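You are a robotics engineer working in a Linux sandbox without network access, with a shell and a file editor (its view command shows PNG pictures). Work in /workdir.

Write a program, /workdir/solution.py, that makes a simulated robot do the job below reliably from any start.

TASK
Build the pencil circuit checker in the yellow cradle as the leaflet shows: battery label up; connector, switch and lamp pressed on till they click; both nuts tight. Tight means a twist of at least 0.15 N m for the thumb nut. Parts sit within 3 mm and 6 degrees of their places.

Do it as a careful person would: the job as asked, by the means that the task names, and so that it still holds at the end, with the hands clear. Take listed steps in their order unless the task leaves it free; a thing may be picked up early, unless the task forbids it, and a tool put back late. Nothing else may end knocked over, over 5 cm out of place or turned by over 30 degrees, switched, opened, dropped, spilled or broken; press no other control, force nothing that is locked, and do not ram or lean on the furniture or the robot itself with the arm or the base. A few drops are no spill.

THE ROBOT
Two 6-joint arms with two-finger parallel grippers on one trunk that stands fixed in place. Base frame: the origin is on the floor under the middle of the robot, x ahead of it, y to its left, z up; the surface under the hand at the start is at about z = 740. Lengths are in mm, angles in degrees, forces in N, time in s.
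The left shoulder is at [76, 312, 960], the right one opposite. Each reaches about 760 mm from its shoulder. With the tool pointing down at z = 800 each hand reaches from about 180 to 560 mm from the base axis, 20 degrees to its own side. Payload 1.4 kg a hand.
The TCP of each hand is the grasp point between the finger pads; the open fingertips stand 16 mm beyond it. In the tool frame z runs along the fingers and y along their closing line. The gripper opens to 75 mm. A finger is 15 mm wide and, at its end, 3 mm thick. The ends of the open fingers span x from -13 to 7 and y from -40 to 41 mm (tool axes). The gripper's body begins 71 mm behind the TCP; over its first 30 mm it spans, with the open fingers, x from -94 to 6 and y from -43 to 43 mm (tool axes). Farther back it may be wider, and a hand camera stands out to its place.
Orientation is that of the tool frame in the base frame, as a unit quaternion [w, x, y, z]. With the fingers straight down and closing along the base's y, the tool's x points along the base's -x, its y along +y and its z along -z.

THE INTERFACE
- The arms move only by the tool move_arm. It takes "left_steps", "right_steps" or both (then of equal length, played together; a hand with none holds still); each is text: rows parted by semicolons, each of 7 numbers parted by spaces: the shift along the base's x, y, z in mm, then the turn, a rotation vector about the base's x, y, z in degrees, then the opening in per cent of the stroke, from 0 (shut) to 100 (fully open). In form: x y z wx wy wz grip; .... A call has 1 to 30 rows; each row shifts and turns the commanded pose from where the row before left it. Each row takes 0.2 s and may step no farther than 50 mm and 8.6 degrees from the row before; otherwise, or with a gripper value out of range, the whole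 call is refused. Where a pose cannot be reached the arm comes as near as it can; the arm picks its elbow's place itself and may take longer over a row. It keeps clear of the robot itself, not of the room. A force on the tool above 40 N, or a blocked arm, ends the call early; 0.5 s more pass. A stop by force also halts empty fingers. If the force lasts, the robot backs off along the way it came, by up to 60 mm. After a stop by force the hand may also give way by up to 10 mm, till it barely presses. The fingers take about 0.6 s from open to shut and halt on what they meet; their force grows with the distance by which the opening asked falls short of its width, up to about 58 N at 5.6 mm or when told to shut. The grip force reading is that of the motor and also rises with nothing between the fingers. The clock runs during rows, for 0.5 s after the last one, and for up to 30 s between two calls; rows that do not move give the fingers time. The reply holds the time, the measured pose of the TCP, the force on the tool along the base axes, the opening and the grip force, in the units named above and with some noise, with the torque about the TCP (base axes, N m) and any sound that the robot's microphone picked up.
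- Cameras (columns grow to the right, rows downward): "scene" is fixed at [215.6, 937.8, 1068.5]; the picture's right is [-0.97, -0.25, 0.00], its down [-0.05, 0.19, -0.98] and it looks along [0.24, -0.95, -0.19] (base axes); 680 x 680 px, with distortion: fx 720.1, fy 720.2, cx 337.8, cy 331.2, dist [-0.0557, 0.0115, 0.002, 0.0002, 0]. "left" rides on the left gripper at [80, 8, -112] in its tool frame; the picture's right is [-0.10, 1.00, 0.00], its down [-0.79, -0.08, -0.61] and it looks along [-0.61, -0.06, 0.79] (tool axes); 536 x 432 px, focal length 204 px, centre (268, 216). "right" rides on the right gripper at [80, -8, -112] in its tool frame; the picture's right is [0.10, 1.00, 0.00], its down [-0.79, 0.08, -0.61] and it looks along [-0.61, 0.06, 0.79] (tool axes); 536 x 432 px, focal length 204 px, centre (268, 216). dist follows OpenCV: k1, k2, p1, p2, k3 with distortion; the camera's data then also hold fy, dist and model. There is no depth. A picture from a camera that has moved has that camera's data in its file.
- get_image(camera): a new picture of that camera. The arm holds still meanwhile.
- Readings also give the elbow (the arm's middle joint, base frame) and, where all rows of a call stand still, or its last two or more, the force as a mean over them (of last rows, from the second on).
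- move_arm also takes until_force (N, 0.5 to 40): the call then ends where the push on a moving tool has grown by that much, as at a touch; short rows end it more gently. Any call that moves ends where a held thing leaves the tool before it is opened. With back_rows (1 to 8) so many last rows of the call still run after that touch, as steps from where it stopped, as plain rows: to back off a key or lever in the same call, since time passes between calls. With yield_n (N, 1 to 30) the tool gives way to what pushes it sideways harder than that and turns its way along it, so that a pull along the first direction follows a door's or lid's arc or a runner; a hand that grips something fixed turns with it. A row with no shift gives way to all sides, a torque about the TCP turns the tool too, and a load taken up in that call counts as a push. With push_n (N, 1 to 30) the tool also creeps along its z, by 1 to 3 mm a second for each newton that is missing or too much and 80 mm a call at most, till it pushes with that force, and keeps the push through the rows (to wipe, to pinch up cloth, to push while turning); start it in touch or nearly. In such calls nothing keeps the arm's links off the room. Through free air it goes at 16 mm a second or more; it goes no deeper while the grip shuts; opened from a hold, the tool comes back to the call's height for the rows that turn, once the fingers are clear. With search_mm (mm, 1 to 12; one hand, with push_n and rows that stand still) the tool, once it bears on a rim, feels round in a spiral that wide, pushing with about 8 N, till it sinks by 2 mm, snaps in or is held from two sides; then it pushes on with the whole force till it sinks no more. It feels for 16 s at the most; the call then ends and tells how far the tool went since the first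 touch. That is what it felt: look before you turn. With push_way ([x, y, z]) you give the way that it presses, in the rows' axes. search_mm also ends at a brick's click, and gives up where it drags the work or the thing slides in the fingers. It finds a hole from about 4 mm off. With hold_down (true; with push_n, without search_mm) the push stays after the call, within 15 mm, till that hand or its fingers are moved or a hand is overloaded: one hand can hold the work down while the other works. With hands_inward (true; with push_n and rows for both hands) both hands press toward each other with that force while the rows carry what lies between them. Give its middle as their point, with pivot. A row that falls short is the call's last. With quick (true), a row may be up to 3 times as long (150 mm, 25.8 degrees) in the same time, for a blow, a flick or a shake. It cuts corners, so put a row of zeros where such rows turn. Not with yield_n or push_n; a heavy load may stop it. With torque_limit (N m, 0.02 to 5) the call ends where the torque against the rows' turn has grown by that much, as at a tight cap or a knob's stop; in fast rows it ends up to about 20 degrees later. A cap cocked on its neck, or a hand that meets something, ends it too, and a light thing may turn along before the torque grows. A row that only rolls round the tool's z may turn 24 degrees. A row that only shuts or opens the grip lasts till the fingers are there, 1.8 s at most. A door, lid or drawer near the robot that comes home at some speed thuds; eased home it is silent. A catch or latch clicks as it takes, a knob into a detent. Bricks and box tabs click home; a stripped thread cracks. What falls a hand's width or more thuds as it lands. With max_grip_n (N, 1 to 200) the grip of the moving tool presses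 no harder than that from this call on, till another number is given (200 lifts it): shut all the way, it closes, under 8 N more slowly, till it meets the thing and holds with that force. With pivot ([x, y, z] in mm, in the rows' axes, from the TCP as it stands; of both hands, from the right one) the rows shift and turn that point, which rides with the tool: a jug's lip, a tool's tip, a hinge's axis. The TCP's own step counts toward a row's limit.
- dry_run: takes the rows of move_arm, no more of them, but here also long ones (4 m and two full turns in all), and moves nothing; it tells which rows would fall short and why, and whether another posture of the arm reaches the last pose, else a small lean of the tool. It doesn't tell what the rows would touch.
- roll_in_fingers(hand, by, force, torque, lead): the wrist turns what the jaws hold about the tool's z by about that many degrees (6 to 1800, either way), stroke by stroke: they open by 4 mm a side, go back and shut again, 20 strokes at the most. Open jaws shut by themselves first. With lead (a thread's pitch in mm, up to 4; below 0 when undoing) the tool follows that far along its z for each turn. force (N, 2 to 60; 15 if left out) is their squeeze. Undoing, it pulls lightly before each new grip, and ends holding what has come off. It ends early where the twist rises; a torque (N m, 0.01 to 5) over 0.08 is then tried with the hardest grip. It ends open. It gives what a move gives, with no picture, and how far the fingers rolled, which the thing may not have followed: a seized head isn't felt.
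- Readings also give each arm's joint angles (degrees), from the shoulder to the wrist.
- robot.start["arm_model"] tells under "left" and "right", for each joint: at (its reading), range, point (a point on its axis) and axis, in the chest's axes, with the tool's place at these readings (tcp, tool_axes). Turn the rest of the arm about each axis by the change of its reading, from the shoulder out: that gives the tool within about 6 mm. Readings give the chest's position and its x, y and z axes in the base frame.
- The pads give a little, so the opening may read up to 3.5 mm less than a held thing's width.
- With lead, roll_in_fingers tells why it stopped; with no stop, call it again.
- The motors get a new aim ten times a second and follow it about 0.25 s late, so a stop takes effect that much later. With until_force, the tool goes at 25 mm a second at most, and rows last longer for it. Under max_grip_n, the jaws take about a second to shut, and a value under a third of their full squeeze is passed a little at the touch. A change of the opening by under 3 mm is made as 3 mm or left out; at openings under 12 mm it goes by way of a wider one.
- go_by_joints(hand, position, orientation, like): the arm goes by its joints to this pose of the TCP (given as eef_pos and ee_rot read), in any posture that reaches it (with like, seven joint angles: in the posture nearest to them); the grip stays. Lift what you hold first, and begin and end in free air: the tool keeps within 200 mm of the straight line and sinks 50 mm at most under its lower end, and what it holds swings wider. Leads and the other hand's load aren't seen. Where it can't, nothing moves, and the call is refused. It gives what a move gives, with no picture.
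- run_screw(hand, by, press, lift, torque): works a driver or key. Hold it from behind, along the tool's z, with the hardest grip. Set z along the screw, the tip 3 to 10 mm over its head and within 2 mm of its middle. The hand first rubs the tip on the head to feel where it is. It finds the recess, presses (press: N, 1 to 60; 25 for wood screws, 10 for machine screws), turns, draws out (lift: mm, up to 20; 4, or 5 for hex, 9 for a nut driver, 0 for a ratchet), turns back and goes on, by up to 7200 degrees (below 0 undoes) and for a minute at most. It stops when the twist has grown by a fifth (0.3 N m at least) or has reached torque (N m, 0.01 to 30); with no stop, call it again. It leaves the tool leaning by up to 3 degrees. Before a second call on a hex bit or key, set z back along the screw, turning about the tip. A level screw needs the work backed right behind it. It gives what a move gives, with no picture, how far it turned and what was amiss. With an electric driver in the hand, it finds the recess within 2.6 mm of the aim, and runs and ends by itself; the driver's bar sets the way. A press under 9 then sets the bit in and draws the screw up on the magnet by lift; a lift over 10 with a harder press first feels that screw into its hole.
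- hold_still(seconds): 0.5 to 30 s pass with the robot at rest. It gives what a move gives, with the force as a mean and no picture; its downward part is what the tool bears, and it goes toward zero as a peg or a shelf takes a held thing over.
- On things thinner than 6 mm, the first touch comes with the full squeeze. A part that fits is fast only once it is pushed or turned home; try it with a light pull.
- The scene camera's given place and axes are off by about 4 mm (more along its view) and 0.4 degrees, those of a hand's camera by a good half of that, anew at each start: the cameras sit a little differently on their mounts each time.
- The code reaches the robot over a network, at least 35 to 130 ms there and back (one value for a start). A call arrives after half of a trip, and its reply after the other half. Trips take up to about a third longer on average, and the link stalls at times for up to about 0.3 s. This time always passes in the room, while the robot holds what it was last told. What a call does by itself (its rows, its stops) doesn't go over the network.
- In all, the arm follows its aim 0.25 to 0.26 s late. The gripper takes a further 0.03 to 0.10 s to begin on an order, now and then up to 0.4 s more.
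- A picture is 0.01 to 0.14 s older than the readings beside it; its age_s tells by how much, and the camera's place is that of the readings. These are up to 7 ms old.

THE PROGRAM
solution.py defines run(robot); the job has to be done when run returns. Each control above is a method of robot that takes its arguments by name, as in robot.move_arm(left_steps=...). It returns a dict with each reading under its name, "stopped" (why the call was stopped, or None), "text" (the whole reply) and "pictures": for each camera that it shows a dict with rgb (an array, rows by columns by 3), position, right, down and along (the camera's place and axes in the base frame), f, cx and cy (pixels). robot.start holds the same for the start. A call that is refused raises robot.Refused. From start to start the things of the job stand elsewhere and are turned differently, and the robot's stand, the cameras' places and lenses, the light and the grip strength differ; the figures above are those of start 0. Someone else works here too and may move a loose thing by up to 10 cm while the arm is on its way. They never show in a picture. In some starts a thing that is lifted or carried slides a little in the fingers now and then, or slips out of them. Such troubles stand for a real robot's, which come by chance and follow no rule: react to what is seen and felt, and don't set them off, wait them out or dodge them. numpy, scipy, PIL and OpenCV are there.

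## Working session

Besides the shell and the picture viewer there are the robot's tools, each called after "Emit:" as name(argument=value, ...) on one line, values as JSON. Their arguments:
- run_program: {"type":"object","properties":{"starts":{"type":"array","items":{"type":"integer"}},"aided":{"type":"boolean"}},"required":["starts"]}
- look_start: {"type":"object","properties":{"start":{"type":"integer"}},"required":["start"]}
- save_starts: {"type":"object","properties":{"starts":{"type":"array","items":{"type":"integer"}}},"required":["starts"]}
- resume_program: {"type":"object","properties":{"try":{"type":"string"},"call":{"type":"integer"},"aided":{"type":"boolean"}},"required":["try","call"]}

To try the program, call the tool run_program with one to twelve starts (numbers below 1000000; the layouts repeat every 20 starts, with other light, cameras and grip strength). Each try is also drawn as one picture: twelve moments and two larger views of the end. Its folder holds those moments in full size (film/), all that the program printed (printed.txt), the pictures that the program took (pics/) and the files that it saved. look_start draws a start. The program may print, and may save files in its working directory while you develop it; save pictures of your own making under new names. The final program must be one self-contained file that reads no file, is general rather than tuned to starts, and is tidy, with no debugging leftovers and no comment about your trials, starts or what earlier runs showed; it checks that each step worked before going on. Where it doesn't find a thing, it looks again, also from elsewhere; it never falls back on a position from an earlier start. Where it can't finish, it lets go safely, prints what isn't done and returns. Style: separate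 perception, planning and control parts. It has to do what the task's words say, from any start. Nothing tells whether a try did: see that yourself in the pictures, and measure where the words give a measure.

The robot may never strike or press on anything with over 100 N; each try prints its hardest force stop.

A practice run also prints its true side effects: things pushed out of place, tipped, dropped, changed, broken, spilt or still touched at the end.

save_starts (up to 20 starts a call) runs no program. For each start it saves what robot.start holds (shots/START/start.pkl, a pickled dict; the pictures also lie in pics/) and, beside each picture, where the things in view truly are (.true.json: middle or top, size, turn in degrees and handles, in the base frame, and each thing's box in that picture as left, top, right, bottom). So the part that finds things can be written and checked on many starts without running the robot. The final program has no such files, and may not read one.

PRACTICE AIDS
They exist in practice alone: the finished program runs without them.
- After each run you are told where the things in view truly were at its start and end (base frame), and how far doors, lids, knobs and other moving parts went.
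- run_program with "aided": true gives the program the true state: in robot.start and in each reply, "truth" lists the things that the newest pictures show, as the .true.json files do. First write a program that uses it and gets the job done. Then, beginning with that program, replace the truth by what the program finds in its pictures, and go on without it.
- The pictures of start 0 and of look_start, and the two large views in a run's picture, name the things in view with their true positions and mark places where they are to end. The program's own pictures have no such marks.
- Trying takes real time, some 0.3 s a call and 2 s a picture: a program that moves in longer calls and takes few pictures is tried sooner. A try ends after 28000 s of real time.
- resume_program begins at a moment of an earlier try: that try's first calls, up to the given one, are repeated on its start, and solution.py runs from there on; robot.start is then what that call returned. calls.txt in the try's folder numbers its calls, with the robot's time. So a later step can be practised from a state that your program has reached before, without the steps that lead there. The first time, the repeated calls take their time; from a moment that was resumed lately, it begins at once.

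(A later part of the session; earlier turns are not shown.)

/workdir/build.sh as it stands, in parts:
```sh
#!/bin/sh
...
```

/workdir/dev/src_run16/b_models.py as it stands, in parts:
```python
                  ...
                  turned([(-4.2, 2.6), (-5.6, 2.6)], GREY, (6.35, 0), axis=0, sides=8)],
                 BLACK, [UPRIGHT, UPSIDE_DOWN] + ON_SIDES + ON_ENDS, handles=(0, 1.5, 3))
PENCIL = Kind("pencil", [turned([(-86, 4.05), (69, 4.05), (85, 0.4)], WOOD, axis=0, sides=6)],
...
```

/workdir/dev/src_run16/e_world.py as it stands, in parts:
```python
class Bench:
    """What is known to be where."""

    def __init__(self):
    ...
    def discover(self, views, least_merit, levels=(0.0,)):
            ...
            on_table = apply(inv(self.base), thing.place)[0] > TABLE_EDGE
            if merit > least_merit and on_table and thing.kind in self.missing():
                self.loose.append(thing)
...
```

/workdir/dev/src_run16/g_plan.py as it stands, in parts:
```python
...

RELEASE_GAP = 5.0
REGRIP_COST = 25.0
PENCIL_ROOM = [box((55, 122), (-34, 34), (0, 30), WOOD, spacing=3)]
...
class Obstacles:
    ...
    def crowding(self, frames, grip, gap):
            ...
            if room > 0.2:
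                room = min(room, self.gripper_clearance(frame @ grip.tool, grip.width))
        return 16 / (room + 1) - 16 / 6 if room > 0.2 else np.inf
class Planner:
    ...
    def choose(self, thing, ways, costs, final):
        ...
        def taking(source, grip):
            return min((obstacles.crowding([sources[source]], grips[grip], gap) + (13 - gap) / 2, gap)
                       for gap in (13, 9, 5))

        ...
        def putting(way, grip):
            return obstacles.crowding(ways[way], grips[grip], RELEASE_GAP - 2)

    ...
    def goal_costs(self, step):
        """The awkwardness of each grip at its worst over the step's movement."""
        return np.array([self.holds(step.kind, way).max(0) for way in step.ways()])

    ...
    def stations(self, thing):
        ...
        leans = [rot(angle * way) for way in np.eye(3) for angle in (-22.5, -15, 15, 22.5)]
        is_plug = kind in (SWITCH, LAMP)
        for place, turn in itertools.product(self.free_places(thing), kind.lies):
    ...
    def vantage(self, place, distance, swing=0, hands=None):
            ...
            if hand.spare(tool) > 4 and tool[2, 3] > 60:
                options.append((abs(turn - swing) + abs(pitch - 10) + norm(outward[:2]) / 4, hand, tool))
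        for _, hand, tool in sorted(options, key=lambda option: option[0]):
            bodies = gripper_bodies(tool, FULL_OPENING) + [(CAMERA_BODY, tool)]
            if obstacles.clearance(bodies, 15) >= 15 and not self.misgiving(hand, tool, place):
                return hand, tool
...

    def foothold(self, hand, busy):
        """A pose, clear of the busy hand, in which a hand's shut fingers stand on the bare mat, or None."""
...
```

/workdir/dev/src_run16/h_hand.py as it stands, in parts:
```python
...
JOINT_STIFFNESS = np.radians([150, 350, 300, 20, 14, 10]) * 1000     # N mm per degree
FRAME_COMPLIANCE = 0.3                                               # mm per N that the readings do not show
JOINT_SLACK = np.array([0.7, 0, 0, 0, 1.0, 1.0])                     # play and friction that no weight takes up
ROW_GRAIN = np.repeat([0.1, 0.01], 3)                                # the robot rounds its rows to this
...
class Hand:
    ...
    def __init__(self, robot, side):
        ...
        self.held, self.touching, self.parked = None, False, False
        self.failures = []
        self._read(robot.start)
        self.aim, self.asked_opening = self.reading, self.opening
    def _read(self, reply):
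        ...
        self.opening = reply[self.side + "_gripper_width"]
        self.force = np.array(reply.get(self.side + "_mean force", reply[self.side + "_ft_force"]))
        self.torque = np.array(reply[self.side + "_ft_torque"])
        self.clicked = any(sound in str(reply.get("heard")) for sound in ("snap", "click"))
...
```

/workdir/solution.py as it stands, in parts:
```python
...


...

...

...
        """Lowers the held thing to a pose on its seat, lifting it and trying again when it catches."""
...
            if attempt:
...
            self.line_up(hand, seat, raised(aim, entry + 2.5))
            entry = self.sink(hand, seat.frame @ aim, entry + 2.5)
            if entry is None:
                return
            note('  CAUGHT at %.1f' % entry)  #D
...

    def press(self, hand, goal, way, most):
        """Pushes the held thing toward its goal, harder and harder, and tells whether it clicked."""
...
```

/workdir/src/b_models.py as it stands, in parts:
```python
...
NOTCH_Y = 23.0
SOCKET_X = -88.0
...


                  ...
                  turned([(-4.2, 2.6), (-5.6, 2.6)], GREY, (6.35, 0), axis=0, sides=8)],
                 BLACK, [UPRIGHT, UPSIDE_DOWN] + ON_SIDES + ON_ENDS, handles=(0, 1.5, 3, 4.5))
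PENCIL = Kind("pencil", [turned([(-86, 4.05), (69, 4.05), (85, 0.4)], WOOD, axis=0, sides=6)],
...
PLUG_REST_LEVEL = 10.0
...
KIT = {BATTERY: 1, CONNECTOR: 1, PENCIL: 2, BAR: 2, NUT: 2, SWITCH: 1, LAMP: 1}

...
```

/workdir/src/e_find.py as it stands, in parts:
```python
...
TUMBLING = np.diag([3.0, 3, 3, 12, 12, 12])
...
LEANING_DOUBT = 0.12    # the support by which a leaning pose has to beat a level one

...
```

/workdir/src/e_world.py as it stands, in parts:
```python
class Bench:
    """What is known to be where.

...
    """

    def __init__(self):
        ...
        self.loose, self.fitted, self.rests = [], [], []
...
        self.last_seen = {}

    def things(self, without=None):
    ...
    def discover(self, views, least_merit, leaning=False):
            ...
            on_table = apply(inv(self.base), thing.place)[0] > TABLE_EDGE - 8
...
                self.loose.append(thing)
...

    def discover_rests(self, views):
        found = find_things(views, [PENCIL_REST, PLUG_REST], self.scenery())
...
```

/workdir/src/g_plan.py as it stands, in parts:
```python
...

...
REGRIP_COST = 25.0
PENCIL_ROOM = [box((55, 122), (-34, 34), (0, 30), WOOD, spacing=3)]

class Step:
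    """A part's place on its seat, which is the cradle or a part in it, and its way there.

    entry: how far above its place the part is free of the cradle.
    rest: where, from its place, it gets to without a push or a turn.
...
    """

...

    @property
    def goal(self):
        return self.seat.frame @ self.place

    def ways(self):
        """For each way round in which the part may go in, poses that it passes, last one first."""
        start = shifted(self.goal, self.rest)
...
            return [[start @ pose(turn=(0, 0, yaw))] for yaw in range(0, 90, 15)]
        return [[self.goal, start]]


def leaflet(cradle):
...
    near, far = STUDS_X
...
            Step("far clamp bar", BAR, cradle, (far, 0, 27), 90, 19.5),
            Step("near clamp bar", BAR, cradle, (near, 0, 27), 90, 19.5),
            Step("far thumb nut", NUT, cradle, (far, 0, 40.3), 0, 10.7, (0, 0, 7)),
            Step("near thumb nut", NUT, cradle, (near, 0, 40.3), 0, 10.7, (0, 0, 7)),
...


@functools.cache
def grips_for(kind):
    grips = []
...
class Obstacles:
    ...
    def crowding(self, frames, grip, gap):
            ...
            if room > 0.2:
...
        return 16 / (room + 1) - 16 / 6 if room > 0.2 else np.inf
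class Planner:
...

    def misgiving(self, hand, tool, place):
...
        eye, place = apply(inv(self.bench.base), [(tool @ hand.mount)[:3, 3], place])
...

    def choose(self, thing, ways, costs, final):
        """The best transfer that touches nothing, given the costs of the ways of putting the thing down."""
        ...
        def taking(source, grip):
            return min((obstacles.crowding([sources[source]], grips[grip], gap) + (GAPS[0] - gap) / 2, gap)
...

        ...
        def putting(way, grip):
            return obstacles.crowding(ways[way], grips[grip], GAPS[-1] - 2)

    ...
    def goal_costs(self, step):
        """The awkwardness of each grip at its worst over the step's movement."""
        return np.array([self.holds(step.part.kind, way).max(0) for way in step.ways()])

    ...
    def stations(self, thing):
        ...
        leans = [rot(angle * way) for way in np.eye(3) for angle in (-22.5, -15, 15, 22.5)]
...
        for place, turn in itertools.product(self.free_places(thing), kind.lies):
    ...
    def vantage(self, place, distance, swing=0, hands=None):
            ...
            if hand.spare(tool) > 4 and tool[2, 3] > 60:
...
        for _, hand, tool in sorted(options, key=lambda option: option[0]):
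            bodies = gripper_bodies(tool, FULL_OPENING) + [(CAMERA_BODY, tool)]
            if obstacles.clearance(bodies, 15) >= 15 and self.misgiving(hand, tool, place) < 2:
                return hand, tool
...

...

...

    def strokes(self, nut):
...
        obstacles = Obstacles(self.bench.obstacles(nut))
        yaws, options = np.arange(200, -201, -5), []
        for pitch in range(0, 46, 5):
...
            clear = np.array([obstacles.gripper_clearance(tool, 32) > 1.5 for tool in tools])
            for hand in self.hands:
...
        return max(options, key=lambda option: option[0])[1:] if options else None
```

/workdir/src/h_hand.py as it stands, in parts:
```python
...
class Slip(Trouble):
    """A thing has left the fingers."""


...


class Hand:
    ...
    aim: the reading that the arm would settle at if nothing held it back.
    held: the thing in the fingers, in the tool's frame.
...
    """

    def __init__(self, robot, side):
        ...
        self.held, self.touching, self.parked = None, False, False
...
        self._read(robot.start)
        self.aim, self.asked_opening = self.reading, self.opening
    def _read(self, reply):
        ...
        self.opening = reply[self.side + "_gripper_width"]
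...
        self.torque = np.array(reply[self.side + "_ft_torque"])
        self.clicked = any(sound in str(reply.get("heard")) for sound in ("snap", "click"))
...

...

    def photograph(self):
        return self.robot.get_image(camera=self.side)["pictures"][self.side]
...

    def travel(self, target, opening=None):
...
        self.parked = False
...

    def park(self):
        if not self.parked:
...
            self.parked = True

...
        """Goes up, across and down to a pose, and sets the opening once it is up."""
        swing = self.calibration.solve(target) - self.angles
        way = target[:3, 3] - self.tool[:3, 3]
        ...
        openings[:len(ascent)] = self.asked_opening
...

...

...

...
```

```bash
cd /workdir && python3 - <<'E'
import sys; sys.path.insert(0,'dev')
from ed import *
# ---- models
sub(M,'handles=(0, 1.5, 3))','handles=(0, 1.5, 3, 4.5))')
sub(M,'''SOCKET_X = -88.0
''','''SOCKET_X = -88.0
BETWEEN_POSTS = np.array([-34.3, 40.3])
''')
# ---- world
sub(W,'''        self.last_seen = {}
''','''        self.doubtful, self.mirages = set(), []
        self.last_seen = {}
''')
sub(W,'''    """What is known to be where."""
''','''    """What is known to be where.

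    doubtful: loose things that want a closer look.  mirages: things that such a look did not bear out.
    """
''')
between(W,'            if merit > least_merit and on_table','    def discover_rests','''            mirage = any(other.kind is thing.kind and norm(other.place - thing.place) < 15 for other in self.mirages)
            if merit > (SURE_MERIT if mirage else least_merit) and on_table and thing.kind in self.missing():
                self.loose.append(thing)
                if merit < SURE_MERIT:
                    self.doubtful.add(thing)

''')
sub(F,'''LEANING_DOUBT =''','''SURE_MERIT = 1.45
LEANING_DOUBT =''')
# ---- planner
sub(P,'room = min(room, self.gripper_clearance(frame @ grip.tool, grip.width))','room = min(room, self.gripper_clearance(frame @ grip.tool, grip.width - PAD_GIVE))')
sub(P,'''RELEASE_GAP = 5.0
''','''GAPS = (13.0, 9.0, 5.0)     # by which the open fingers may be wider than a part
PAD_GIVE = 1.0
''')
sub(P,'for gap in (13, 9, 5))','for gap in GAPS)')
sub(P,'(13 - gap) / 2','(GAPS[0] - gap) / 2')
sub(P,'RELEASE_GAP - 2','GAPS[-1] - 2',9)
between(P,'    def misgiving(','    def choose','''    def misgiving(self, hand, tool, place):
        """A cost for a pose that is close to the robot's body, or hides a place behind it, or has failed before."""
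        eye, place = apply(inv(self.bench.base), [(tool @ hand.mount)[:3, 3], place])
        sightline = np.min([solid.distance(np.linspace(eye, place, 12)) for solid in TORSO], axis=0)
        failures = sum(norm(np.delete(step_between(tool, failed), 2)) < 20 for failed in hand.failures)
        return 20 * (sightline.min() < 12) + max(0.0, 65 - sightline[0]) / 2 + 12 * failures

''')
sub(P,'''                options.append((abs(turn - swing) + abs(pitch - 10) + norm(outward[:2]) / 4, hand, tool))''',
'''                cost = abs(turn - swing) + abs(pitch - 10) + norm(outward[:2]) / 4 + 30 * hand.parked
                options.append((cost, hand, tool))''')
sub(P,'and not self.misgiving(hand, tool, place):','and self.misgiving(hand, tool, place) < 2:')
between(P,'    def foothold(','    def strokes','''    def release_opening(self, hand):
        """The widest of a few openings at which a hand's fingers touch nothing."""
        obstacles = Obstacles(self.bench.obstacles())
        roomy = (gap for gap in GAPS if obstacles.gripper_clearance(hand.tool, hand.opening + gap) > 1)
        return hand.opening + next(roomy, GAPS[-1])

    def pinch(self, place):
        """A hand and its pose for closing along the cradle with the fingertips at a place, or None."""
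        options = []
        for hand, yaw, pitch in itertools.product(self.hands, (90, -90), range(-30, 31, 5)):
            tool = raised(pointing_down(place, yaw, pitch) @ pose((0, 0, -FINGER_TIP)), abs(pitch) / 10)
            spare = min(hand.spare(tool), hand.spare(raised(tool, 45)))
            if spare > 3:
                cost = abs(pitch) / 2 + 40 / spare + 3 * hand.parked + self.misgiving(hand, tool, place)
                options.append((cost, hand, tool))
        return min(options, key=lambda option: option[0])[1:] if options else None

''')
# ---- hand
sub(H,'''FRAME_COMPLIANCE = 0.3                                               # mm per N that the readings do not show
''','')
sub(H,'''        self.failures = []
''','''        self.partner, self.failures = None, []
''')
sub(H,'''    held: the thing in the fingers, in the tool's frame.
''','''    held: the thing in the fingers, in the tool's frame.
    failures: poses at which something has gone wrong.
''')
sub(H,'''        self.force = np.array(reply.get(self.side + "_mean force", reply[self.side + "_ft_force"]))
''','''        self.grip_force = reply[self.side + "_grip_force"]
''')
sub(H,'''    def photograph(self):''','''    def placing(self, frame):
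        """The tool's pose that gives the held thing, or else the tool itself, that pose."""
        return frame @ inv(self.held.frame) if self.held else frame

    def photograph(self):''')
sub(H,'''    def travel(self, target, opening=None):
        """Goes up, across and down to a pose, and sets the opening once it is up."""
''','''    def travel(self, target, opening=None):
        """Sends the other hand out of the way and goes to a pose."""
        self.partner.park()
        self.parked = False
        self._fly(target, opening)

    def park(self):
        if not self.parked:
            self._fly(self.calibration.base @ pointing_down((260, 430 if self.side == "left" else -430, 960)), None)
            self.parked = True

    def _fly(self, target, opening):
        """Goes up, across and down to a pose, and sets the opening once it is up."""
''')
between(H,'''        self.parked = False
        self.send(steps, openings)''','    def set_opening','''        self.send(steps, openings)

''')
sub(H,'''    def lean(self''','''    def release(self, opening):
        """Opens the fingers, and farther if they still squeeze something."""
        self.held = None
        for wider in (opening, opening + 4, opening + 8):
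            with contextlib.suppress(Slip):
                self.set_opening(wider)
                if self.grip_force < 3 or self.opening < wider - 1:
                    return

    def lean(self''')
E
cat > src/i_job.py <<'E'

# ======================================================================================
# Control: looking around
# ======================================================================================


class Scout:
    """Takes the hands' cameras to where they can see, and keeps the bench up to date."""

    def __init__(self, hands, bench, planner):
        self.hands, self.bench, self.planner = hands, bench, planner

    def look_at(self, place, distance, swings=(0,), hands=None):
        """Views of a place from so many degrees round it, as far as a hand can get them."""
        views = []
        for swing in swings:
            if vantage := self.planner.vantage(np.array(place, float), distance, swing, hands):
                hand, tool = vantage
                hand.travel(tool, FULL_OPENING)
                views.append(hand.look())
        return views

    def glimpses(self, pictures):
        """Rough places of the cradle in the base frame: from the pictures at hand, then from new ones."""
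        def sight(picture):
            return sight_cradle(View(picture), TABLE_IN_BASE - TABLE_LEVEL)

        yield max((sight(pictures[hand.side]) for hand in self.hands), key=lambda sighting: sighting[1])[0]
        yield sight(pictures["scene"])[0]
        for hand in self.hands:
            hand.travel(hand.calibration.base @ pointing_down((380, 0, 980), 0, 20))
            yield sight(hand.photograph())[0]

    def get_bearings(self, hand, middle):
        """Tries to tie a hand's readings to the mat, given roughly where the cradle is in the base frame."""
        for back, height in ((50, 105), (80, 130), (20, 90)):
            hand.calibration = Calibration(hand.kinematics, pose(CRADLE_MIDDLE - middle))
            hand.tool = hand.calibration.true_pose(hand.angles)
            ahead = max(CRADLE_MIDDLE[0] - back, hand.calibration.base[0, 3] + 290)
            hand.travel(pointing_down((ahead, 0, height), -hand.shoulder[1] / 15, 5), FULL_OPENING)
            shots = [(hand.photograph(), hand.opening)]
            hand.set_opening(30)
            shots.append((hand.photograph(), hand.opening))
            hand.mount = measure_mount(shots, nominal_mount(hand.side))
            view = View(shots[0][0], hand.tool @ hand.mount)
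            register(view)
            view.screens = gripper_bodies(view.camera @ inv(hand.mount), FULL_OPENING)
            shifts = [(x, y, 0) for x in range(-100, 101, 50) for y in range(-100, 101, 50)]
            (gain, due), shift = max((weigh(Thing(CRADLE, pose(shift)), [view], [(BOARD, pose(shift))]), shift)
                                     for shift in shifts)
            note('bearings', hand.side, view.registered, gain, due, shift, hand.mount[:3, 3])  #D
            if view.registered and gain > 0.6 * due > 0:
                tool = shifted(view.camera, -np.array(shift)) @ inv(hand.mount)
                hand.calibration.learn(hand.angles, tool)
                hand.tool, self.bench.base = tool, hand.calibration.base
                return True
        return False

    def sweep(self, hand, swing=0):
        """Views of the half of the board on a hand's side."""
        side, views = np.sign(hand.shoulder[1]), []
        for x, y in ((-70, 30), (-70, 160), (-70, 280), (85, 280), (85, 160), (85, 30)):
            with contextlib.suppress(Trouble):
                views += self.look_at((x, side * y, 0), 225, [swing], [hand])
        return views

    def survey(self, pictures):
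        """Finds the mat with each hand, and the parts on it."""
        middles, views = self.glimpses(pictures), []
        for hand in reversed(self.hands):
            for middle in middles:
                with contextlib.suppress(Trouble):
                    if middle is not None and self.get_bearings(hand, middle):
                        break
            else:
                raise Trouble("the cradle and the mat could not be made out")
            known = np.r_[apply(inv(self.bench.base), CRADLE_MIDDLE)[:2], middle[2]]
            middles = itertools.chain([known], self.glimpses(pictures))
            views += self.sweep(hand)
        self.bench.discover(views, 1.05)
        self.bench.discover_rests(views)

    def examine(self, thing):
        """Finds a doubtful thing anew from close by."""
        self.bench.forget(thing)
        self.bench.discover(self.look_at(thing.place, 170, (35, 0, -35)), 0.95, leaning=True)
        confirmed = {other for other in self.bench.loose if norm(other.place - thing.place) < 20}
        self.bench.doubtful -= confirmed
        if not confirmed:
            self.bench.mirages.append(thing)

    def search(self, kind):
        """Looks for a missing part: where it was last seen first, then all over the board."""
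        def found(views, leaning):
            self.bench.discover(views, least_merit, leaning)
            return any(thing.kind is kind for thing in self.bench.loose)

        for swing, least_merit in ((30, 1.05), (-30, 0.9)):
            place = self.bench.last_seen.get(kind)
            if place is not None and found(self.look_at(place * (1, 1, 0), 210, (swing, 0, -swing)), True):
                return
            for hand in sorted(self.hands, key=lambda hand: hand.parked):
                if found(self.sweep(hand, swing), swing < 0):
                    return
        self.bench.mirages.clear()
        raise Trouble(f"no {kind.name} is to be found")

    def inspect(self):
        """Strikes off the fitted parts that two looks at the cradle do not show."""
        gone = self.bench.fitted
        for swing in (0, 40):
            gone = self.bench.vanished(gone, self.look_at(CRADLE_MIDDLE, 180, [swing])) if gone else []
        for thing in gone:
            self.bench.forget(thing)


# ======================================================================================
# Control: handling the parts
# ======================================================================================

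TIGHT = 0.35            # N m, by the motors' reading
RUNNING_GRIP = 12.0     # N; a nut that has come home slips in so light a grip
SNAPPING_GRIP = 45.0
FULL_GRIP = 200.0
NUT_OPENING = 33.0
FINGER_THICKNESS = 3.9  # where it passes the top of the cradle's posts


class Fitter:
    """The skills of a hand, each guided by its camera."""

    def __init__(self, bench, planner):
        self.bench, self.planner = bench, planner

    def recheck(self, thing, view, least_merit):
        """Brings a loose thing's pose up to date; it is trouble if it is not where it was."""
        scenery = self.bench.scenery(thing)
        seen, support = refine(lengthwise(thing, [view], scenery), [view], scenery)
        gain, due = weigh(seen, [view], scenery)
        note('   recheck', step_between(thing.frame, seen.frame)[[0, 1, 5]], '%.2f %.2f %.0f' % (support, gain / (due + 1), due))  #D
        if gain / (due + 100) + support < least_merit:
            self.bench.forget(thing)
            raise Trouble(f"the {thing.kind.name} is not where it was")
        thing.frame = seen.frame

    def pick(self, thing, transfer):
        hand, grip = transfer.hand, transfer.grip
        thing.frame = transfer.source
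        above = corners_of([thing.body])[:, 2].max() - thing.place[2] + 9
        hand.travel(raised(thing.frame @ grip.tool, above + 18), transfer.opening)
        self.recheck(thing, hand.look(), 0.9)
        hand.approach(raised(thing.frame @ grip.tool, above))
        self.recheck(thing, hand.look(), 0.75)
        for _ in range(3):
            hand.move(thing.frame @ grip.tool, touching=True)
            self.recheck(thing, hand.look(), 0.6)
            miss = step_between(hand.tool, thing.frame @ grip.tool)
            note('   at grip', miss)  #D
            if norm(miss[:3]) < 1.5:
                break
            if miss[2] < -4.5:
                self.bench.doubtful.add(thing)
                raise Trouble(f"the fingers do not get down round the {thing.kind.name}")
            hand.aim = moved(hand.aim, -0.7 * miss)
        self.bench.forget(thing)
        hand.set_opening(max(grip.width - 8, 0), pace=3, max_grip_n=FULL_GRIP)
        if not -4.5 < hand.opening - grip.width < 2:
            raise Trouble(f"the fingers missed the {thing.kind.name}")
        seen, support = refine(thing, [hand.look()], self.bench.scenery())
        hand.held = Thing(thing.kind, inv(hand.tool) @ seen.frame)
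        note('   gripped', step_between(inv(grip.tool), hand.held.frame), '%.2f' % support, 'moved', step_between(thing.frame, seen.frame)[[0, 1, 5]])  #D

    def watch(self, hand, seat=None):
        """The pose of the held thing, or of the empty tool, from a new picture.  A seat is measured too."""
        view = hand.look()
        if not hand.held:
            return hand.tool
        thing = Thing(hand.held.kind, hand.tool @ hand.held.frame)
        axes = hand.tool[:3, :3]
        freedom = np.zeros((6, 5))
        freedom[:3, 0], freedom[:3, 1], freedom[3:, 2:] = (0, 0, 2), 0.5 * axes[:, 1], axes * (0.5, 2, 1)
        seen, support = refine(thing, [view], self.bench.scenery(), freedom)
        slide = step_between(thing.frame, seen.frame)
        note('   watch', seen.place, 'in hand', slide, '%.2f' % support)  #D
        if norm(slide[:3]) < 1.2 and norm(slide[3:]) < 2:
            seen.frame = moved(thing.frame, 0.3 * slide)
        hand.held.frame = inv(hand.tool) @ seen.frame
        if seat:
            others = self.bench.things(seat) + [seen.body]
            found, support = refine(seat, [view], others, SLIDING / 10, reaches=(2, 1.5))
            seat.frame = moved(seat.frame, 0.6 * step_between(seat.frame, found.frame))
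            note('   seat', found.place, '%.2f %.2f' % (yaw_of(found.frame), support))  #D
        return seen.frame

    def carry(self, hand, target, seat=None):
        hand.travel(hand.placing(target))
        self.watch(hand, seat)
        self.bench.base = hand.calibration.base

    def line_up(self, hand, seat, place):
        """Brings the held thing, in free air, to a pose in the frame of its seat."""
        for attempt in range(5):
            hand.approach(hand.placing(seat.frame @ place), 0.5 if attempt else 0.8)
            miss = step_between(self.watch(hand, seat), seat.frame @ place)
            note('   line up', miss)  #D
            if norm(miss[:2]) < 0.45 + 0.1 * attempt and abs(miss[2]) < 1.5 and norm(miss[3:]) < 1.5:
                return

    def sink(self, hand, target, height):
        """Lowers the held thing to a pose from so far above it.  Returns None, or the height it stuck at."""
        bias, corners = np.zeros(6), hand.held.kind.corners if hand.held else np.zeros((1, 3))
        for level in np.linspace(height, -1, int((height + 1) / 5.5) + 2)[1:]:
            wanted = raised(target, level)
            hand.move(hand.placing(moved(wanted, bias)), pace=3.0, touching=True)
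            seen = self.watch(hand)
            miss, above = step_between(seen, wanted), apply(seen - wanted, corners)[:, 2].max()
            note('   lowered', '%.1f' % level, miss, '%.1f' % above)  #D
            if above > 3.2:
                return level + above
            bias += 0.4 * miss * (1, 1, 0, 1, 1, 1)
        return None if norm(miss[:2]) < 1.4 else 0.0

    def insert(self, hand, seat, place, entry):
        """Lowers the held thing to a pose on its seat, lifting it and trying again when it catches."""
        for offset in ((0, 0), (0, 0), (0, 0), (0.7, 0), (-0.7, 0), (0, 0.8), (0, -0.8), (1.4, 0), (-1.4, 0)):
            aim = shifted(place, (*offset, 0))
            self.line_up(hand, seat, raised(aim, entry + 2.5))
            entry = self.sink(hand, seat.frame @ aim, entry + 2.5)
            if entry is None:
                return
            note('  CAUGHT at %.1f' % entry)  #D
            hand.move(hand.placing(raised(seat.frame @ aim, entry + 3)), touching=True)
        raise Trouble("it keeps catching on the way down")

    def press(self, hand, goal, way, most):
        """Pushes the held thing toward its goal, harder and harder, and tells whether it clicked."""
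        target, bias, clicked = hand.placing(goal), np.zeros(6), False
        for force in np.arange(2.5, most + 1, 2.5):
            hand.lean(moved(target, bias), force * way)
            if clicked:
                hand.look()
                break
            clicked = hand.clicked
            hand.look()
            miss = step_between(hand.tool @ hand.held.frame, goal)
            note('   press', force, miss)  #D
            miss[:3] -= way * (miss[:3] @ way)
            bias += 0.6 * miss
        hand.move(shifted(target, way * ((hand.tool - target)[:3, 3] @ way)), touching=True)
        self.watch(hand)
        return clicked

    def let_go(self, hand):
        if hand.held:
            self.bench.last_seen[hand.held.kind] = (hand.tool @ hand.held.frame)[:3, 3]
        hand.release(self.planner.release_opening(hand))
        hand.move(raised(hand.tool, 30))

    def lay_down(self, hand, destination):
        """Puts the held thing on the mat or on a rest."""
        self.carry(hand, raised(destination, 20))
        with contextlib.suppress(Snag):
            self.insert(hand, Thing(CRADLE, pose()), destination, 7, tries=3)
        self.let_go(hand)

    def fit(self, hand, step, turn):
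        """Puts the held part, so turned, in its place, and sees that it has stayed there."""
        seat, part = step.seat, step.part
        goal = inv(seat.frame) @ pose(step.goal[:3, 3], turn)
        start, entry = shifted(goal, step.rest), step.entry - step.rest[2]
        self.carry(hand, raised(seat.frame @ start, entry + 12), seat)
        for attempt in itertools.count():
            self.insert(hand, seat, start, entry)
            clicked = step.push and self.press(hand, seat.frame @ goal, -unit(step.rest), step.push)
            if clicked or part.kind not in PLUGS:
                break
            hand.move(*(hand.placing(raised(seat.frame @ start, height)) for height in (0, entry + 3)))
            if attempt == 2:
                raise Trouble("it does not click home")
        due = seat.frame @ (goal if step.push else start)
        part.frame = pose((*(hand.tool @ hand.held.frame)[:2, 3], due[2, 3]), due[:3, :3])
        self.let_go(hand)
        view = hand.look()
        self.bench.fitted.append(part)
        for thing in [seat] * (seat.kind is BATTERY) + [part] * (part.kind not in (NUT, *PLUGS)):
            thing.frame = refine(thing, [view], self.bench.scenery(thing))[0].frame
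        miss = step_between(part.frame, due)
        note('  FITTED', step.name, -miss)  #D
        if not clicked and (self.bench.vanished([part], [view]) or norm(miss[:2]) > 2.5 or abs(miss[5]) > 5):
            self.bench.forget(part)
            raise Trouble("it has not stayed in its place")
        step.fast = clicked or part.kind not in (CONNECTOR, NUT)

    def squeeze(self, battery, connector):
        """Snaps the connector on between the fingers, as the board would slide away from a push."""
        cradle = self.bench.cradle
        faces = np.array([corners_of([battery.body])[:, 0].min(), corners_of([connector.body])[:, 0].max()])
        pads = (faces + cradle.place[0] + BETWEEN_POSTS + (FINGER_THICKNESS, -FINGER_THICKNESS)) / 2
        pinch = self.planner.pinch((pads.mean(), *battery.place[1:]))
        if not pinch:
            raise Trouble("no hand can squeeze it on")
        (hand, tool), opening = pinch, np.ptp(pads)
        note('  pinch', hand.side, faces, pads, tool[:3, 2], tool[:3, 0])  #D
        hand.travel(raised(tool, 30), opening)
        hand.look()
        for _ in range(2):
            self.insert(hand, cradle, inv(cradle.frame) @ tool, 13.5)
            hand.send([STILL] * 4, 0, touching=True, max_grip_n=SNAPPING_GRIP)
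            clicked = hand.clicked
            hand.release(opening)
            hand.move(raised(hand.tool, 30))
            if clicked:
                battery.frame = cradle.frame @ BATTERY_AT_WALL
                connector.frame = battery.frame @ CONNECTOR_ON_BATTERY
                return
        self.bench.forget(connector)
        raise Trouble("it does not click home")

    def straddle(self, hand, nut, grip):
        """Centres the open fingers on a nut on its stud, and measures how high it sits."""
        for _ in range(3):
            seen, support = refine(nut, [hand.look()], self.bench.scenery(nut), np.eye(6)[:, 2:3] * 2)
            nut.frame = moved(nut.frame, 0.6 * step_between(nut.frame, seen.frame))
            miss = step_between(hand.tool, pose(nut.place) @ grip)
            note('   straddle %.1f' % seen.place[2], miss, '%.2f' % support)  #D
            if norm(miss[:3]) < 2.0:
                return
            hand.move(pose(nut.place) @ grip, heed=0.5)

    @staticmethod
    def spin(hand, path):
        """Runs a nut down in a light grip, and tells whether it met resistance."""
        hand.send([STILL] * 2, 0, touching=True, max_grip_n=RUNNING_GRIP)
        return hand.move(*path, turn=25.5, quick=True, touching=True, torque_limit=0.1)

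    @staticmethod
    def wrench(hand, path):
        """Turns a nut bit by bit in a hard grip, and tells whether it got tight."""
        hand.send([STILL] * 2, 0, touching=True, max_grip_n=FULL_GRIP)
        twists = [0.0, 0.0]
        for tool in path:
            hand.move(tool, touching=True)
            twists.append(hand.torque[2])
            if np.mean(twists[-3:]) > TIGHT:
                return True
        return False

    def tighten(self, nut, goal):
        """Screws a nut down its stud, stroke by stroke, till it is tight."""
        nut.frame = pose((*goal[:2, 3], nut.place[2]))
        strokes = self.planner.strokes(nut)
        if not strokes:
            raise Trouble("no hand can turn it")
        hand, grip, sweep = strokes
        pace = min(24.0, 3.5 / max(norm(grip[:2, 2]), 0.01))
        angles = np.linspace(0, sweep, int(sweep / pace) + 2)
        note('  strokes', hand.side, grip[:3, 2], sweep)  #D

        def at(angle, lead=THREAD_PITCH):
            return raised(pose(nut.place, (0, 0, -angle)), -lead * angle / 360) @ grip

        hand.travel(raised(at(0), 18), NUT_OPENING)
        hand.look()
        hand.move(at(0))
        home = False
        for _ in range(int(3600 / sweep)):
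            self.straddle(hand, nut, grip)
            if home and self.wrench(hand, map(at, np.arange(3, min(sweep, 75), 3))):
                hand.release(NUT_OPENING)
                hand.move(raised(hand.tool, 25))
                return
            home = not home and self.spin(hand, map(at, angles[1:])) and nut.place[2] < goal[2, 3] + 2.5
            reached = np.argmin([norm(rot_vector(inv(at(angle)) @ hand.tool)) for angle in angles])
            nut.frame = raised(nut.frame, -THREAD_PITCH * angles[reached] / 360)
            hand.release(NUT_OPENING)
            hand.move(*(at(angle, 0) for angle in angles[reached::-1]), turn=25.5, quick=True, heed=0.5)
        raise Trouble("it does not get tight")


# ======================================================================================
# Control: the job
# ======================================================================================

MOST_EFFORTS = 12


class Job:
    def __init__(self, robot):
        self.hands = left, right = Hand(robot, "left"), Hand(robot, "right")
        left.partner, right.partner = right, left
        self.bench = Bench()
        self.planner = Planner(self.hands, self.bench)
        self.scout = Scout(self.hands, self.bench, self.planner)
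        self.fitter = Fitter(self.bench, self.planner)
        self.steps = leaflet(self.bench.cradle)
        self.transfer = None

    def undone(self):
        return [step for step in self.steps if not (step.part in self.bench.fitted and step.fast)]

    def carry_out(self, thing, transfer, step):
        """Takes a part, and fits it or lays it down to be taken anew."""
        self.transfer = transfer
        self.fitter.pick(thing, transfer)
        if transfer.final:
            self.fitter.fit(transfer.hand, step, transfer.destination[:3, :3])
        else:
            self.fitter.lay_down(transfer.hand, transfer.destination)
            self.bench.discover(self.scout.look_at(transfer.destination[:3, 3], 190, hands=[transfer.hand]), 1.05)

    def clear_room(self):
        """Moves the parts away that the pencils would come to lie over."""
        room = Obstacles([(PENCIL_ROOM, self.bench.cradle.frame)])
        for thing in list(self.bench.loose):
            if thing.kind is not PENCIL and thing in self.bench.loose and room.clearance([thing.body], 1) < 1:
                step = next(step for step in self.undone() if step.part.kind is thing.kind)
                if transfer := self.planner.by_way_of_mat(thing, step):
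                    self.carry_out(thing, transfer, step)

    def fetch(self, step):
        """Does the next thing that brings a step's part nearer to its place."""
        kind = step.part.kind
        if kind is PENCIL:
            self.clear_room()
        if not any(thing.kind is kind for thing in self.bench.loose):
            self.scout.search(kind)
        things = [thing for thing in self.bench.loose if thing.kind is kind]
        for plan, thing in itertools.product((self.planner.straight_in, self.planner.by_way_of_mat), things):
            if thing in self.bench.doubtful:
                return self.scout.examine(thing)
            if transfer := plan(thing, step):
                return self.carry_out(thing, transfer, step)
        self.bench.doubtful.update(things)
        raise Trouble("no hand can take it")

    def advance(self, step):
        if step.part not in self.bench.fitted:
            return self.fetch(step)
        if step.part.kind is NUT:
            self.fitter.tighten(step.part, step.goal)
        else:
            self.fitter.squeeze(step.seat, step.part)
        step.fast = True

    def recover(self):
        """Frees the working hand, putting back what it still holds, and sees what is left in the cradle."""
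        for hand in self.hands:
            if not hand.parked:
                hand.failures.append(hand.tool)
            if hand.held and hand.gripping:
                with contextlib.suppress(Trouble):
                    self.fitter.lay_down(hand, self.transfer.source)
            if hand.held or hand.touching:
                with contextlib.suppress(Trouble):
                    self.fitter.let_go(hand)
        with contextlib.suppress(Trouble):
            self.scout.inspect()

    def build(self):
        efforts = collections.Counter()
        while undone := self.undone():
            step = undone[0]
            efforts[step] += 1
            if efforts[step] > MOST_EFFORTS:
                raise Trouble(f"the {step.name} could not be fitted")
            note('STEP', step.name)  #D
            try:
                self.advance(step)
                if not self.undone():
                    self.scout.inspect()
            except Trouble as trouble:
                print(f"{step.name}: {trouble}")
                self.recover()

    def withdraw(self):
        for hand in self.hands:
            with contextlib.suppress(Trouble):
                hand.park()


def run(robot):
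    job = Job(robot)
    try:
        job.scout.survey(robot.start["pictures"])
        job.build()
        print("The circuit checker is built.")
    except Trouble as trouble:
        print(f"Stopped: {trouble}.  Not done:", ", ".join(step.name for step in job.undone()))
    job.withdraw()
E
python3 - <<'E'
import sys; sys.path.insert(0,'dev')
from ed import *
sub(P,'''@functools.cache
def grips_for''','''class Step:
    """A part's place on its seat, which is the cradle or a part in it, and its way there.

    entry: how far above its place the part is free of the cradle.
    rest: where, from its place, it gets to without a push or a turn.
    push: the most newtons with which it is pushed from there.
    fast: whether the part, once in its place, needs no more squeezing or screwing.
    """

    def __init__(self, name, kind, seat, place, yaw, entry, rest=(0, 0, 0), push=0.0):
        self.name, self.part, self.seat, self.place = name, Thing(kind, pose()), seat, pose(place, (0, 0, yaw))
        self.entry, self.rest, self.push, self.fast = entry, np.array(rest, float), push, False

    @property
    def goal(self):
        return self.seat.frame @ self.place

    def ways(self):
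        """For each way round in which the part may go in, poses that it passes, last one first."""
        start = shifted(self.goal, self.rest)
        if self.part.kind is NUT:
            return [[start @ pose(turn=(0, 0, yaw))] for yaw in range(0, 90, 15)]
        return [[self.goal, start]]


def leaflet(cradle):
    """The steps in their order.  The connector's place is where it touches the battery's terminals."""
    near, far = STUDS_X
    battery = Step("battery", BATTERY, cradle, (-2.6, 0, 13.7), 0, 9)
    return [battery,
            Step("connector", CONNECTOR, battery.part, (31.2, 0, 0), 0, 16, (2, 0, 0), 5),
            Step("right pencil", PENCIL, cradle, (29.8, -NOTCH_Y, 19), 0, 6.5, (1.4, 0, 0), 2.5),
            Step("left pencil", PENCIL, cradle, (29.8, NOTCH_Y, 19), 0, 6.5, (1.4, 0, 0), 2.5),
            Step("far clamp bar", BAR, cradle, (far, 0, 27), 90, 19.5),
            Step("near clamp bar", BAR, cradle, (near, 0, 27), 90, 19.5),
            Step("far thumb nut", NUT, cradle, (far, 0, 40.3), 0, 10.7, (0, 0, 7)),
            Step("near thumb nut", NUT, cradle, (near, 0, 40.3), 0, 10.7, (0, 0, 7)),
            Step("switch", SWITCH, cradle, (SOCKET_X, 15, 20.3), 90, 8, (0, 0, 7), 20),
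            Step("lamp", LAMP, cradle, (SOCKET_X, -15, 20.3), 90, 8, (0, 0, 7), 20)]


@functools.cache
def grips_for''')
sub(P,'self.holds(step.kind, way)','self.holds(step.part.kind, way)')
sub(P,'is_plug = kind in (SWITCH, LAMP)','is_plug = kind in PLUGS')
between(P,'    def strokes(',None,'''    def strokes(self, nut):
        """The hand, its first pose about a nut and the angle of the longest easy clockwise stroke, or None."""
        obstacles = Obstacles(self.bench.obstacles(nut))
        yaws, options = np.arange(200, -201, -5), []
        for pitch in range(0, 46, 5):
            grips = np.array([pointing_down((0, 0, 0), yaw, pitch) for yaw in yaws])
            grips = grips @ pose((0, 0, 3 - pitch / 20 - FINGER_TIP))
            tools = pose(nut.place) @ grips
            clear = np.array([obstacles.gripper_clearance(tool, 32) > 1.5 for tool in tools])
            for hand in self.hands:
                good = clear & (hand.spare(tools) > 4) & (hand.spare(pose((0, 0, 25)) @ tools) > 2)
                good[good] = [self.misgiving(hand, tool, nut.place) < 8 for tool in tools[good]]
                for first, end in np.flatnonzero(np.diff(np.r_[False, good, False])).reshape(-1, 2):
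                    excess = max(0, end - first - 19) // 2 if pitch else 0
                    sweep = yaws[first + excess] - yaws[end - excess - 1]
                    options += [(sweep - 0.6 * pitch, hand, grips[first + excess], sweep)] * int(sweep >= 30)
        return max(options, key=lambda option: option[0])[1:] if options else None

''')
sub(M,'''KIT = {''','''BATTERY_AT_WALL = pose((-3.2, 0, 13.7))
CONNECTOR_ON_BATTERY = pose((29.8, 0, 0))
PLUGS = (SWITCH, LAMP)
KIT = {''')
sub(H,'''    """A thing has left the fingers."""
''','''    """A thing has left the fingers."""


class Snag(Trouble):
    """A thing that is lowered has come to rest short of its place."""
''')
between(J,'    def insert(','    def press','''    def insert(self, hand, seat, place, entry, tries=len(GROPING)):
        """Lowers the held thing to a pose on its seat, lifting it and trying again when it catches."""
        for attempt, offset in enumerate(GROPING[:tries]):
            aim = shifted(place, (*offset, 0))
            if attempt:
                hand.move(hand.placing(raised(seat.frame @ aim, entry + 3)), touching=True)
            self.line_up(hand, seat, raised(aim, entry + 2.5))
            entry = self.sink(hand, seat.frame @ aim, entry + 2.5)
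            if entry is None:
                return
            note('  CAUGHT at %.1f' % entry)  #D
        raise Snag("it keeps catching on the way down")

''')
sub(J,'''

class Fitter:''','''GROPING = ((0, 0), (0, 0), (0, 0), (0.7, 0), (-0.7, 0), (0, 0.8), (0, -0.8), (1.4, 0), (-1.4, 0))


class Fitter:''')
E
cat > dev/exp_short.py <<'E'

_leaflet=leaflet
def leaflet(c): return _leaflet(c)[:3]
Job.clear_room=lambda self: None
TMAX=520
E
./build.sh dev/exp_short.py; sed -n '/for i in range(4)/,$p' dev/t9.py
```

```text
        for i in range(4):
            things=[t for t in j.bench.loose if t.kind is st.kind]; tr=None
            for plan,t in itertools.product((j.planner.straight_in,j.planner.by_way_of_mat),things):
                tr=plan(t,st)
                if tr: break
            if not tr: out.append('FAIL '+st.name+str(len(things))); break
            show(t,tr)
            if tr.final:
                j.bench.loose.remove(t); t.frame=tr.destination; st.kind is CONNECTOR and out.append(str((tr.grip.tool@[0,0,FINGER_TIP,1])[:3].round(1))); j.bench.fitted.append(t)
                if st.kind is NUT: h,g,y=j.planner.strokes(t); out.append('(%s%.0f:%d..%d)'%(h.side[0],np.degrees(np.arccos(-g[2,2])),y[0],y[-1]))
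                break
            settle(t,tr)
    print(s,'%.0fs'%(time.time()-t0),*out)
```

```bash
cd /workdir && ls && wc -l src/*.py && cat build.sh && cat dev/exp_short.py && cat dev/hook.py
```

```text
__pycache__
build.sh
dev
pics
runs
shots
solution.py
src
start0
tab.py
tr.sh
v
   142 src/a_geom.py
   191 src/b_models.py
   160 src/c_view.py
   166 src/d_mat.py
   191 src/e_find.py
    57 src/e_world.py
   124 src/f_arm.py
   282 src/g_plan.py
   190 src/h_hand.py
   491 src/i_job.py
  1994 total
#!/bin/sh
# build.sh [extra files]: src + extras + dev hooks
cd /workdir; cat src/*.py "$@" dev/hook.py > solution.py; python3 -m py_compile solution.py

_leaflet=leaflet
def leaflet(c): return _leaflet(c)[:3]
Job.clear_room=lambda self: None
TMAX=520


# ---------------- dev hooks
import pickle as _pk, time as _time, traceback as _tb
np.set_printoptions(suppress=True,linewidth=200,precision=2)
_say=print; _trace=open('trace.txt','w')
def note(*a): _say(*a,file=_trace,flush=True)
def print(*a): note(*a); _say(*a)
LOG=[]; _STD=('eef_pos','ee_rot','ft_force','ft_torque','gripper_width','grip_force','joint angles','elbow','mean force')
class _Robot:
    def __init__(s,r): s.r=r; s.start=r.start; s.Refused=r.Refused; s.n=0; s.t0=_time.time(); s.truth=r.start.get('truth')
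    def __getattr__(s,name):
        def call(**kw):
            rep=getattr(s.r,name)(**kw); s.n+=1
            if 'truth' in rep: s.truth=rep['truth']
            if name!='get_image':
                if rep['t']>globals().get('TMAX',2100): raise RuntimeError('dev time guard')
                side='left' if 'left_steps' in kw or kw.get('hand')=='left' else 'right'
                rows=np.array([[float(x) for x in r.split()] for r in kw[side+'_steps'].split(';')]) if name=='move_arm' else np.zeros((1,7))
                extra={k:v for k,v in rep.items() if not k.endswith(_STD) and k not in ('text','t','pictures','truth','chest position','chest axes') and 'joints allow' not in k and v is not None}
                note('  #%d t=%.0f/%.0f'%(s.n,rep['t'],_time.time()-s.t0),side[0],name if name!='move_arm' else len(rows),rows[:,:6].sum(0).round(1),'g%.0f'%(rows[-1,6]*.75),{k:v for k,v in kw.items() if 'steps' not in k} or '','F',rep.get(side+'_mean force',rep[side+'_ft_force']),'T',rep[side+'_ft_torque'],'w',rep[side+'_gripper_width'],rep[side+'_grip_force'],extra or '')
                LOG.append(dict(kind='move',n=s.n,side=side,kw=kw,reply={k:v for k,v in rep.items() if k!='pictures'}))
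            return rep
        return call
_look=Hand.look
def _logged_look(self):
    before=self.tool; v=_look(self)
    LOG.append(dict(kind='view',n=self.robot.n,side=self.side,camera=v.camera,registered=v.registered,tool=self.tool,opening=self.opening,truth=self.robot.truth,angles=self.angles,held=self.held and (self.held.kind.name,self.held.frame)))
    e=step_between(before,self.tool)
    note('  #%d look'%self.robot.n,self.tool[:3,3].round(1),'off',e.round(1),'' if v.registered else 'NOT REGISTERED')
    return v
Hand.look=_logged_look
_run=run
def run(robot):
    try: _run(_Robot(robot))
    finally: _pk.dump(LOG,open('log.pkl','wb'))
```

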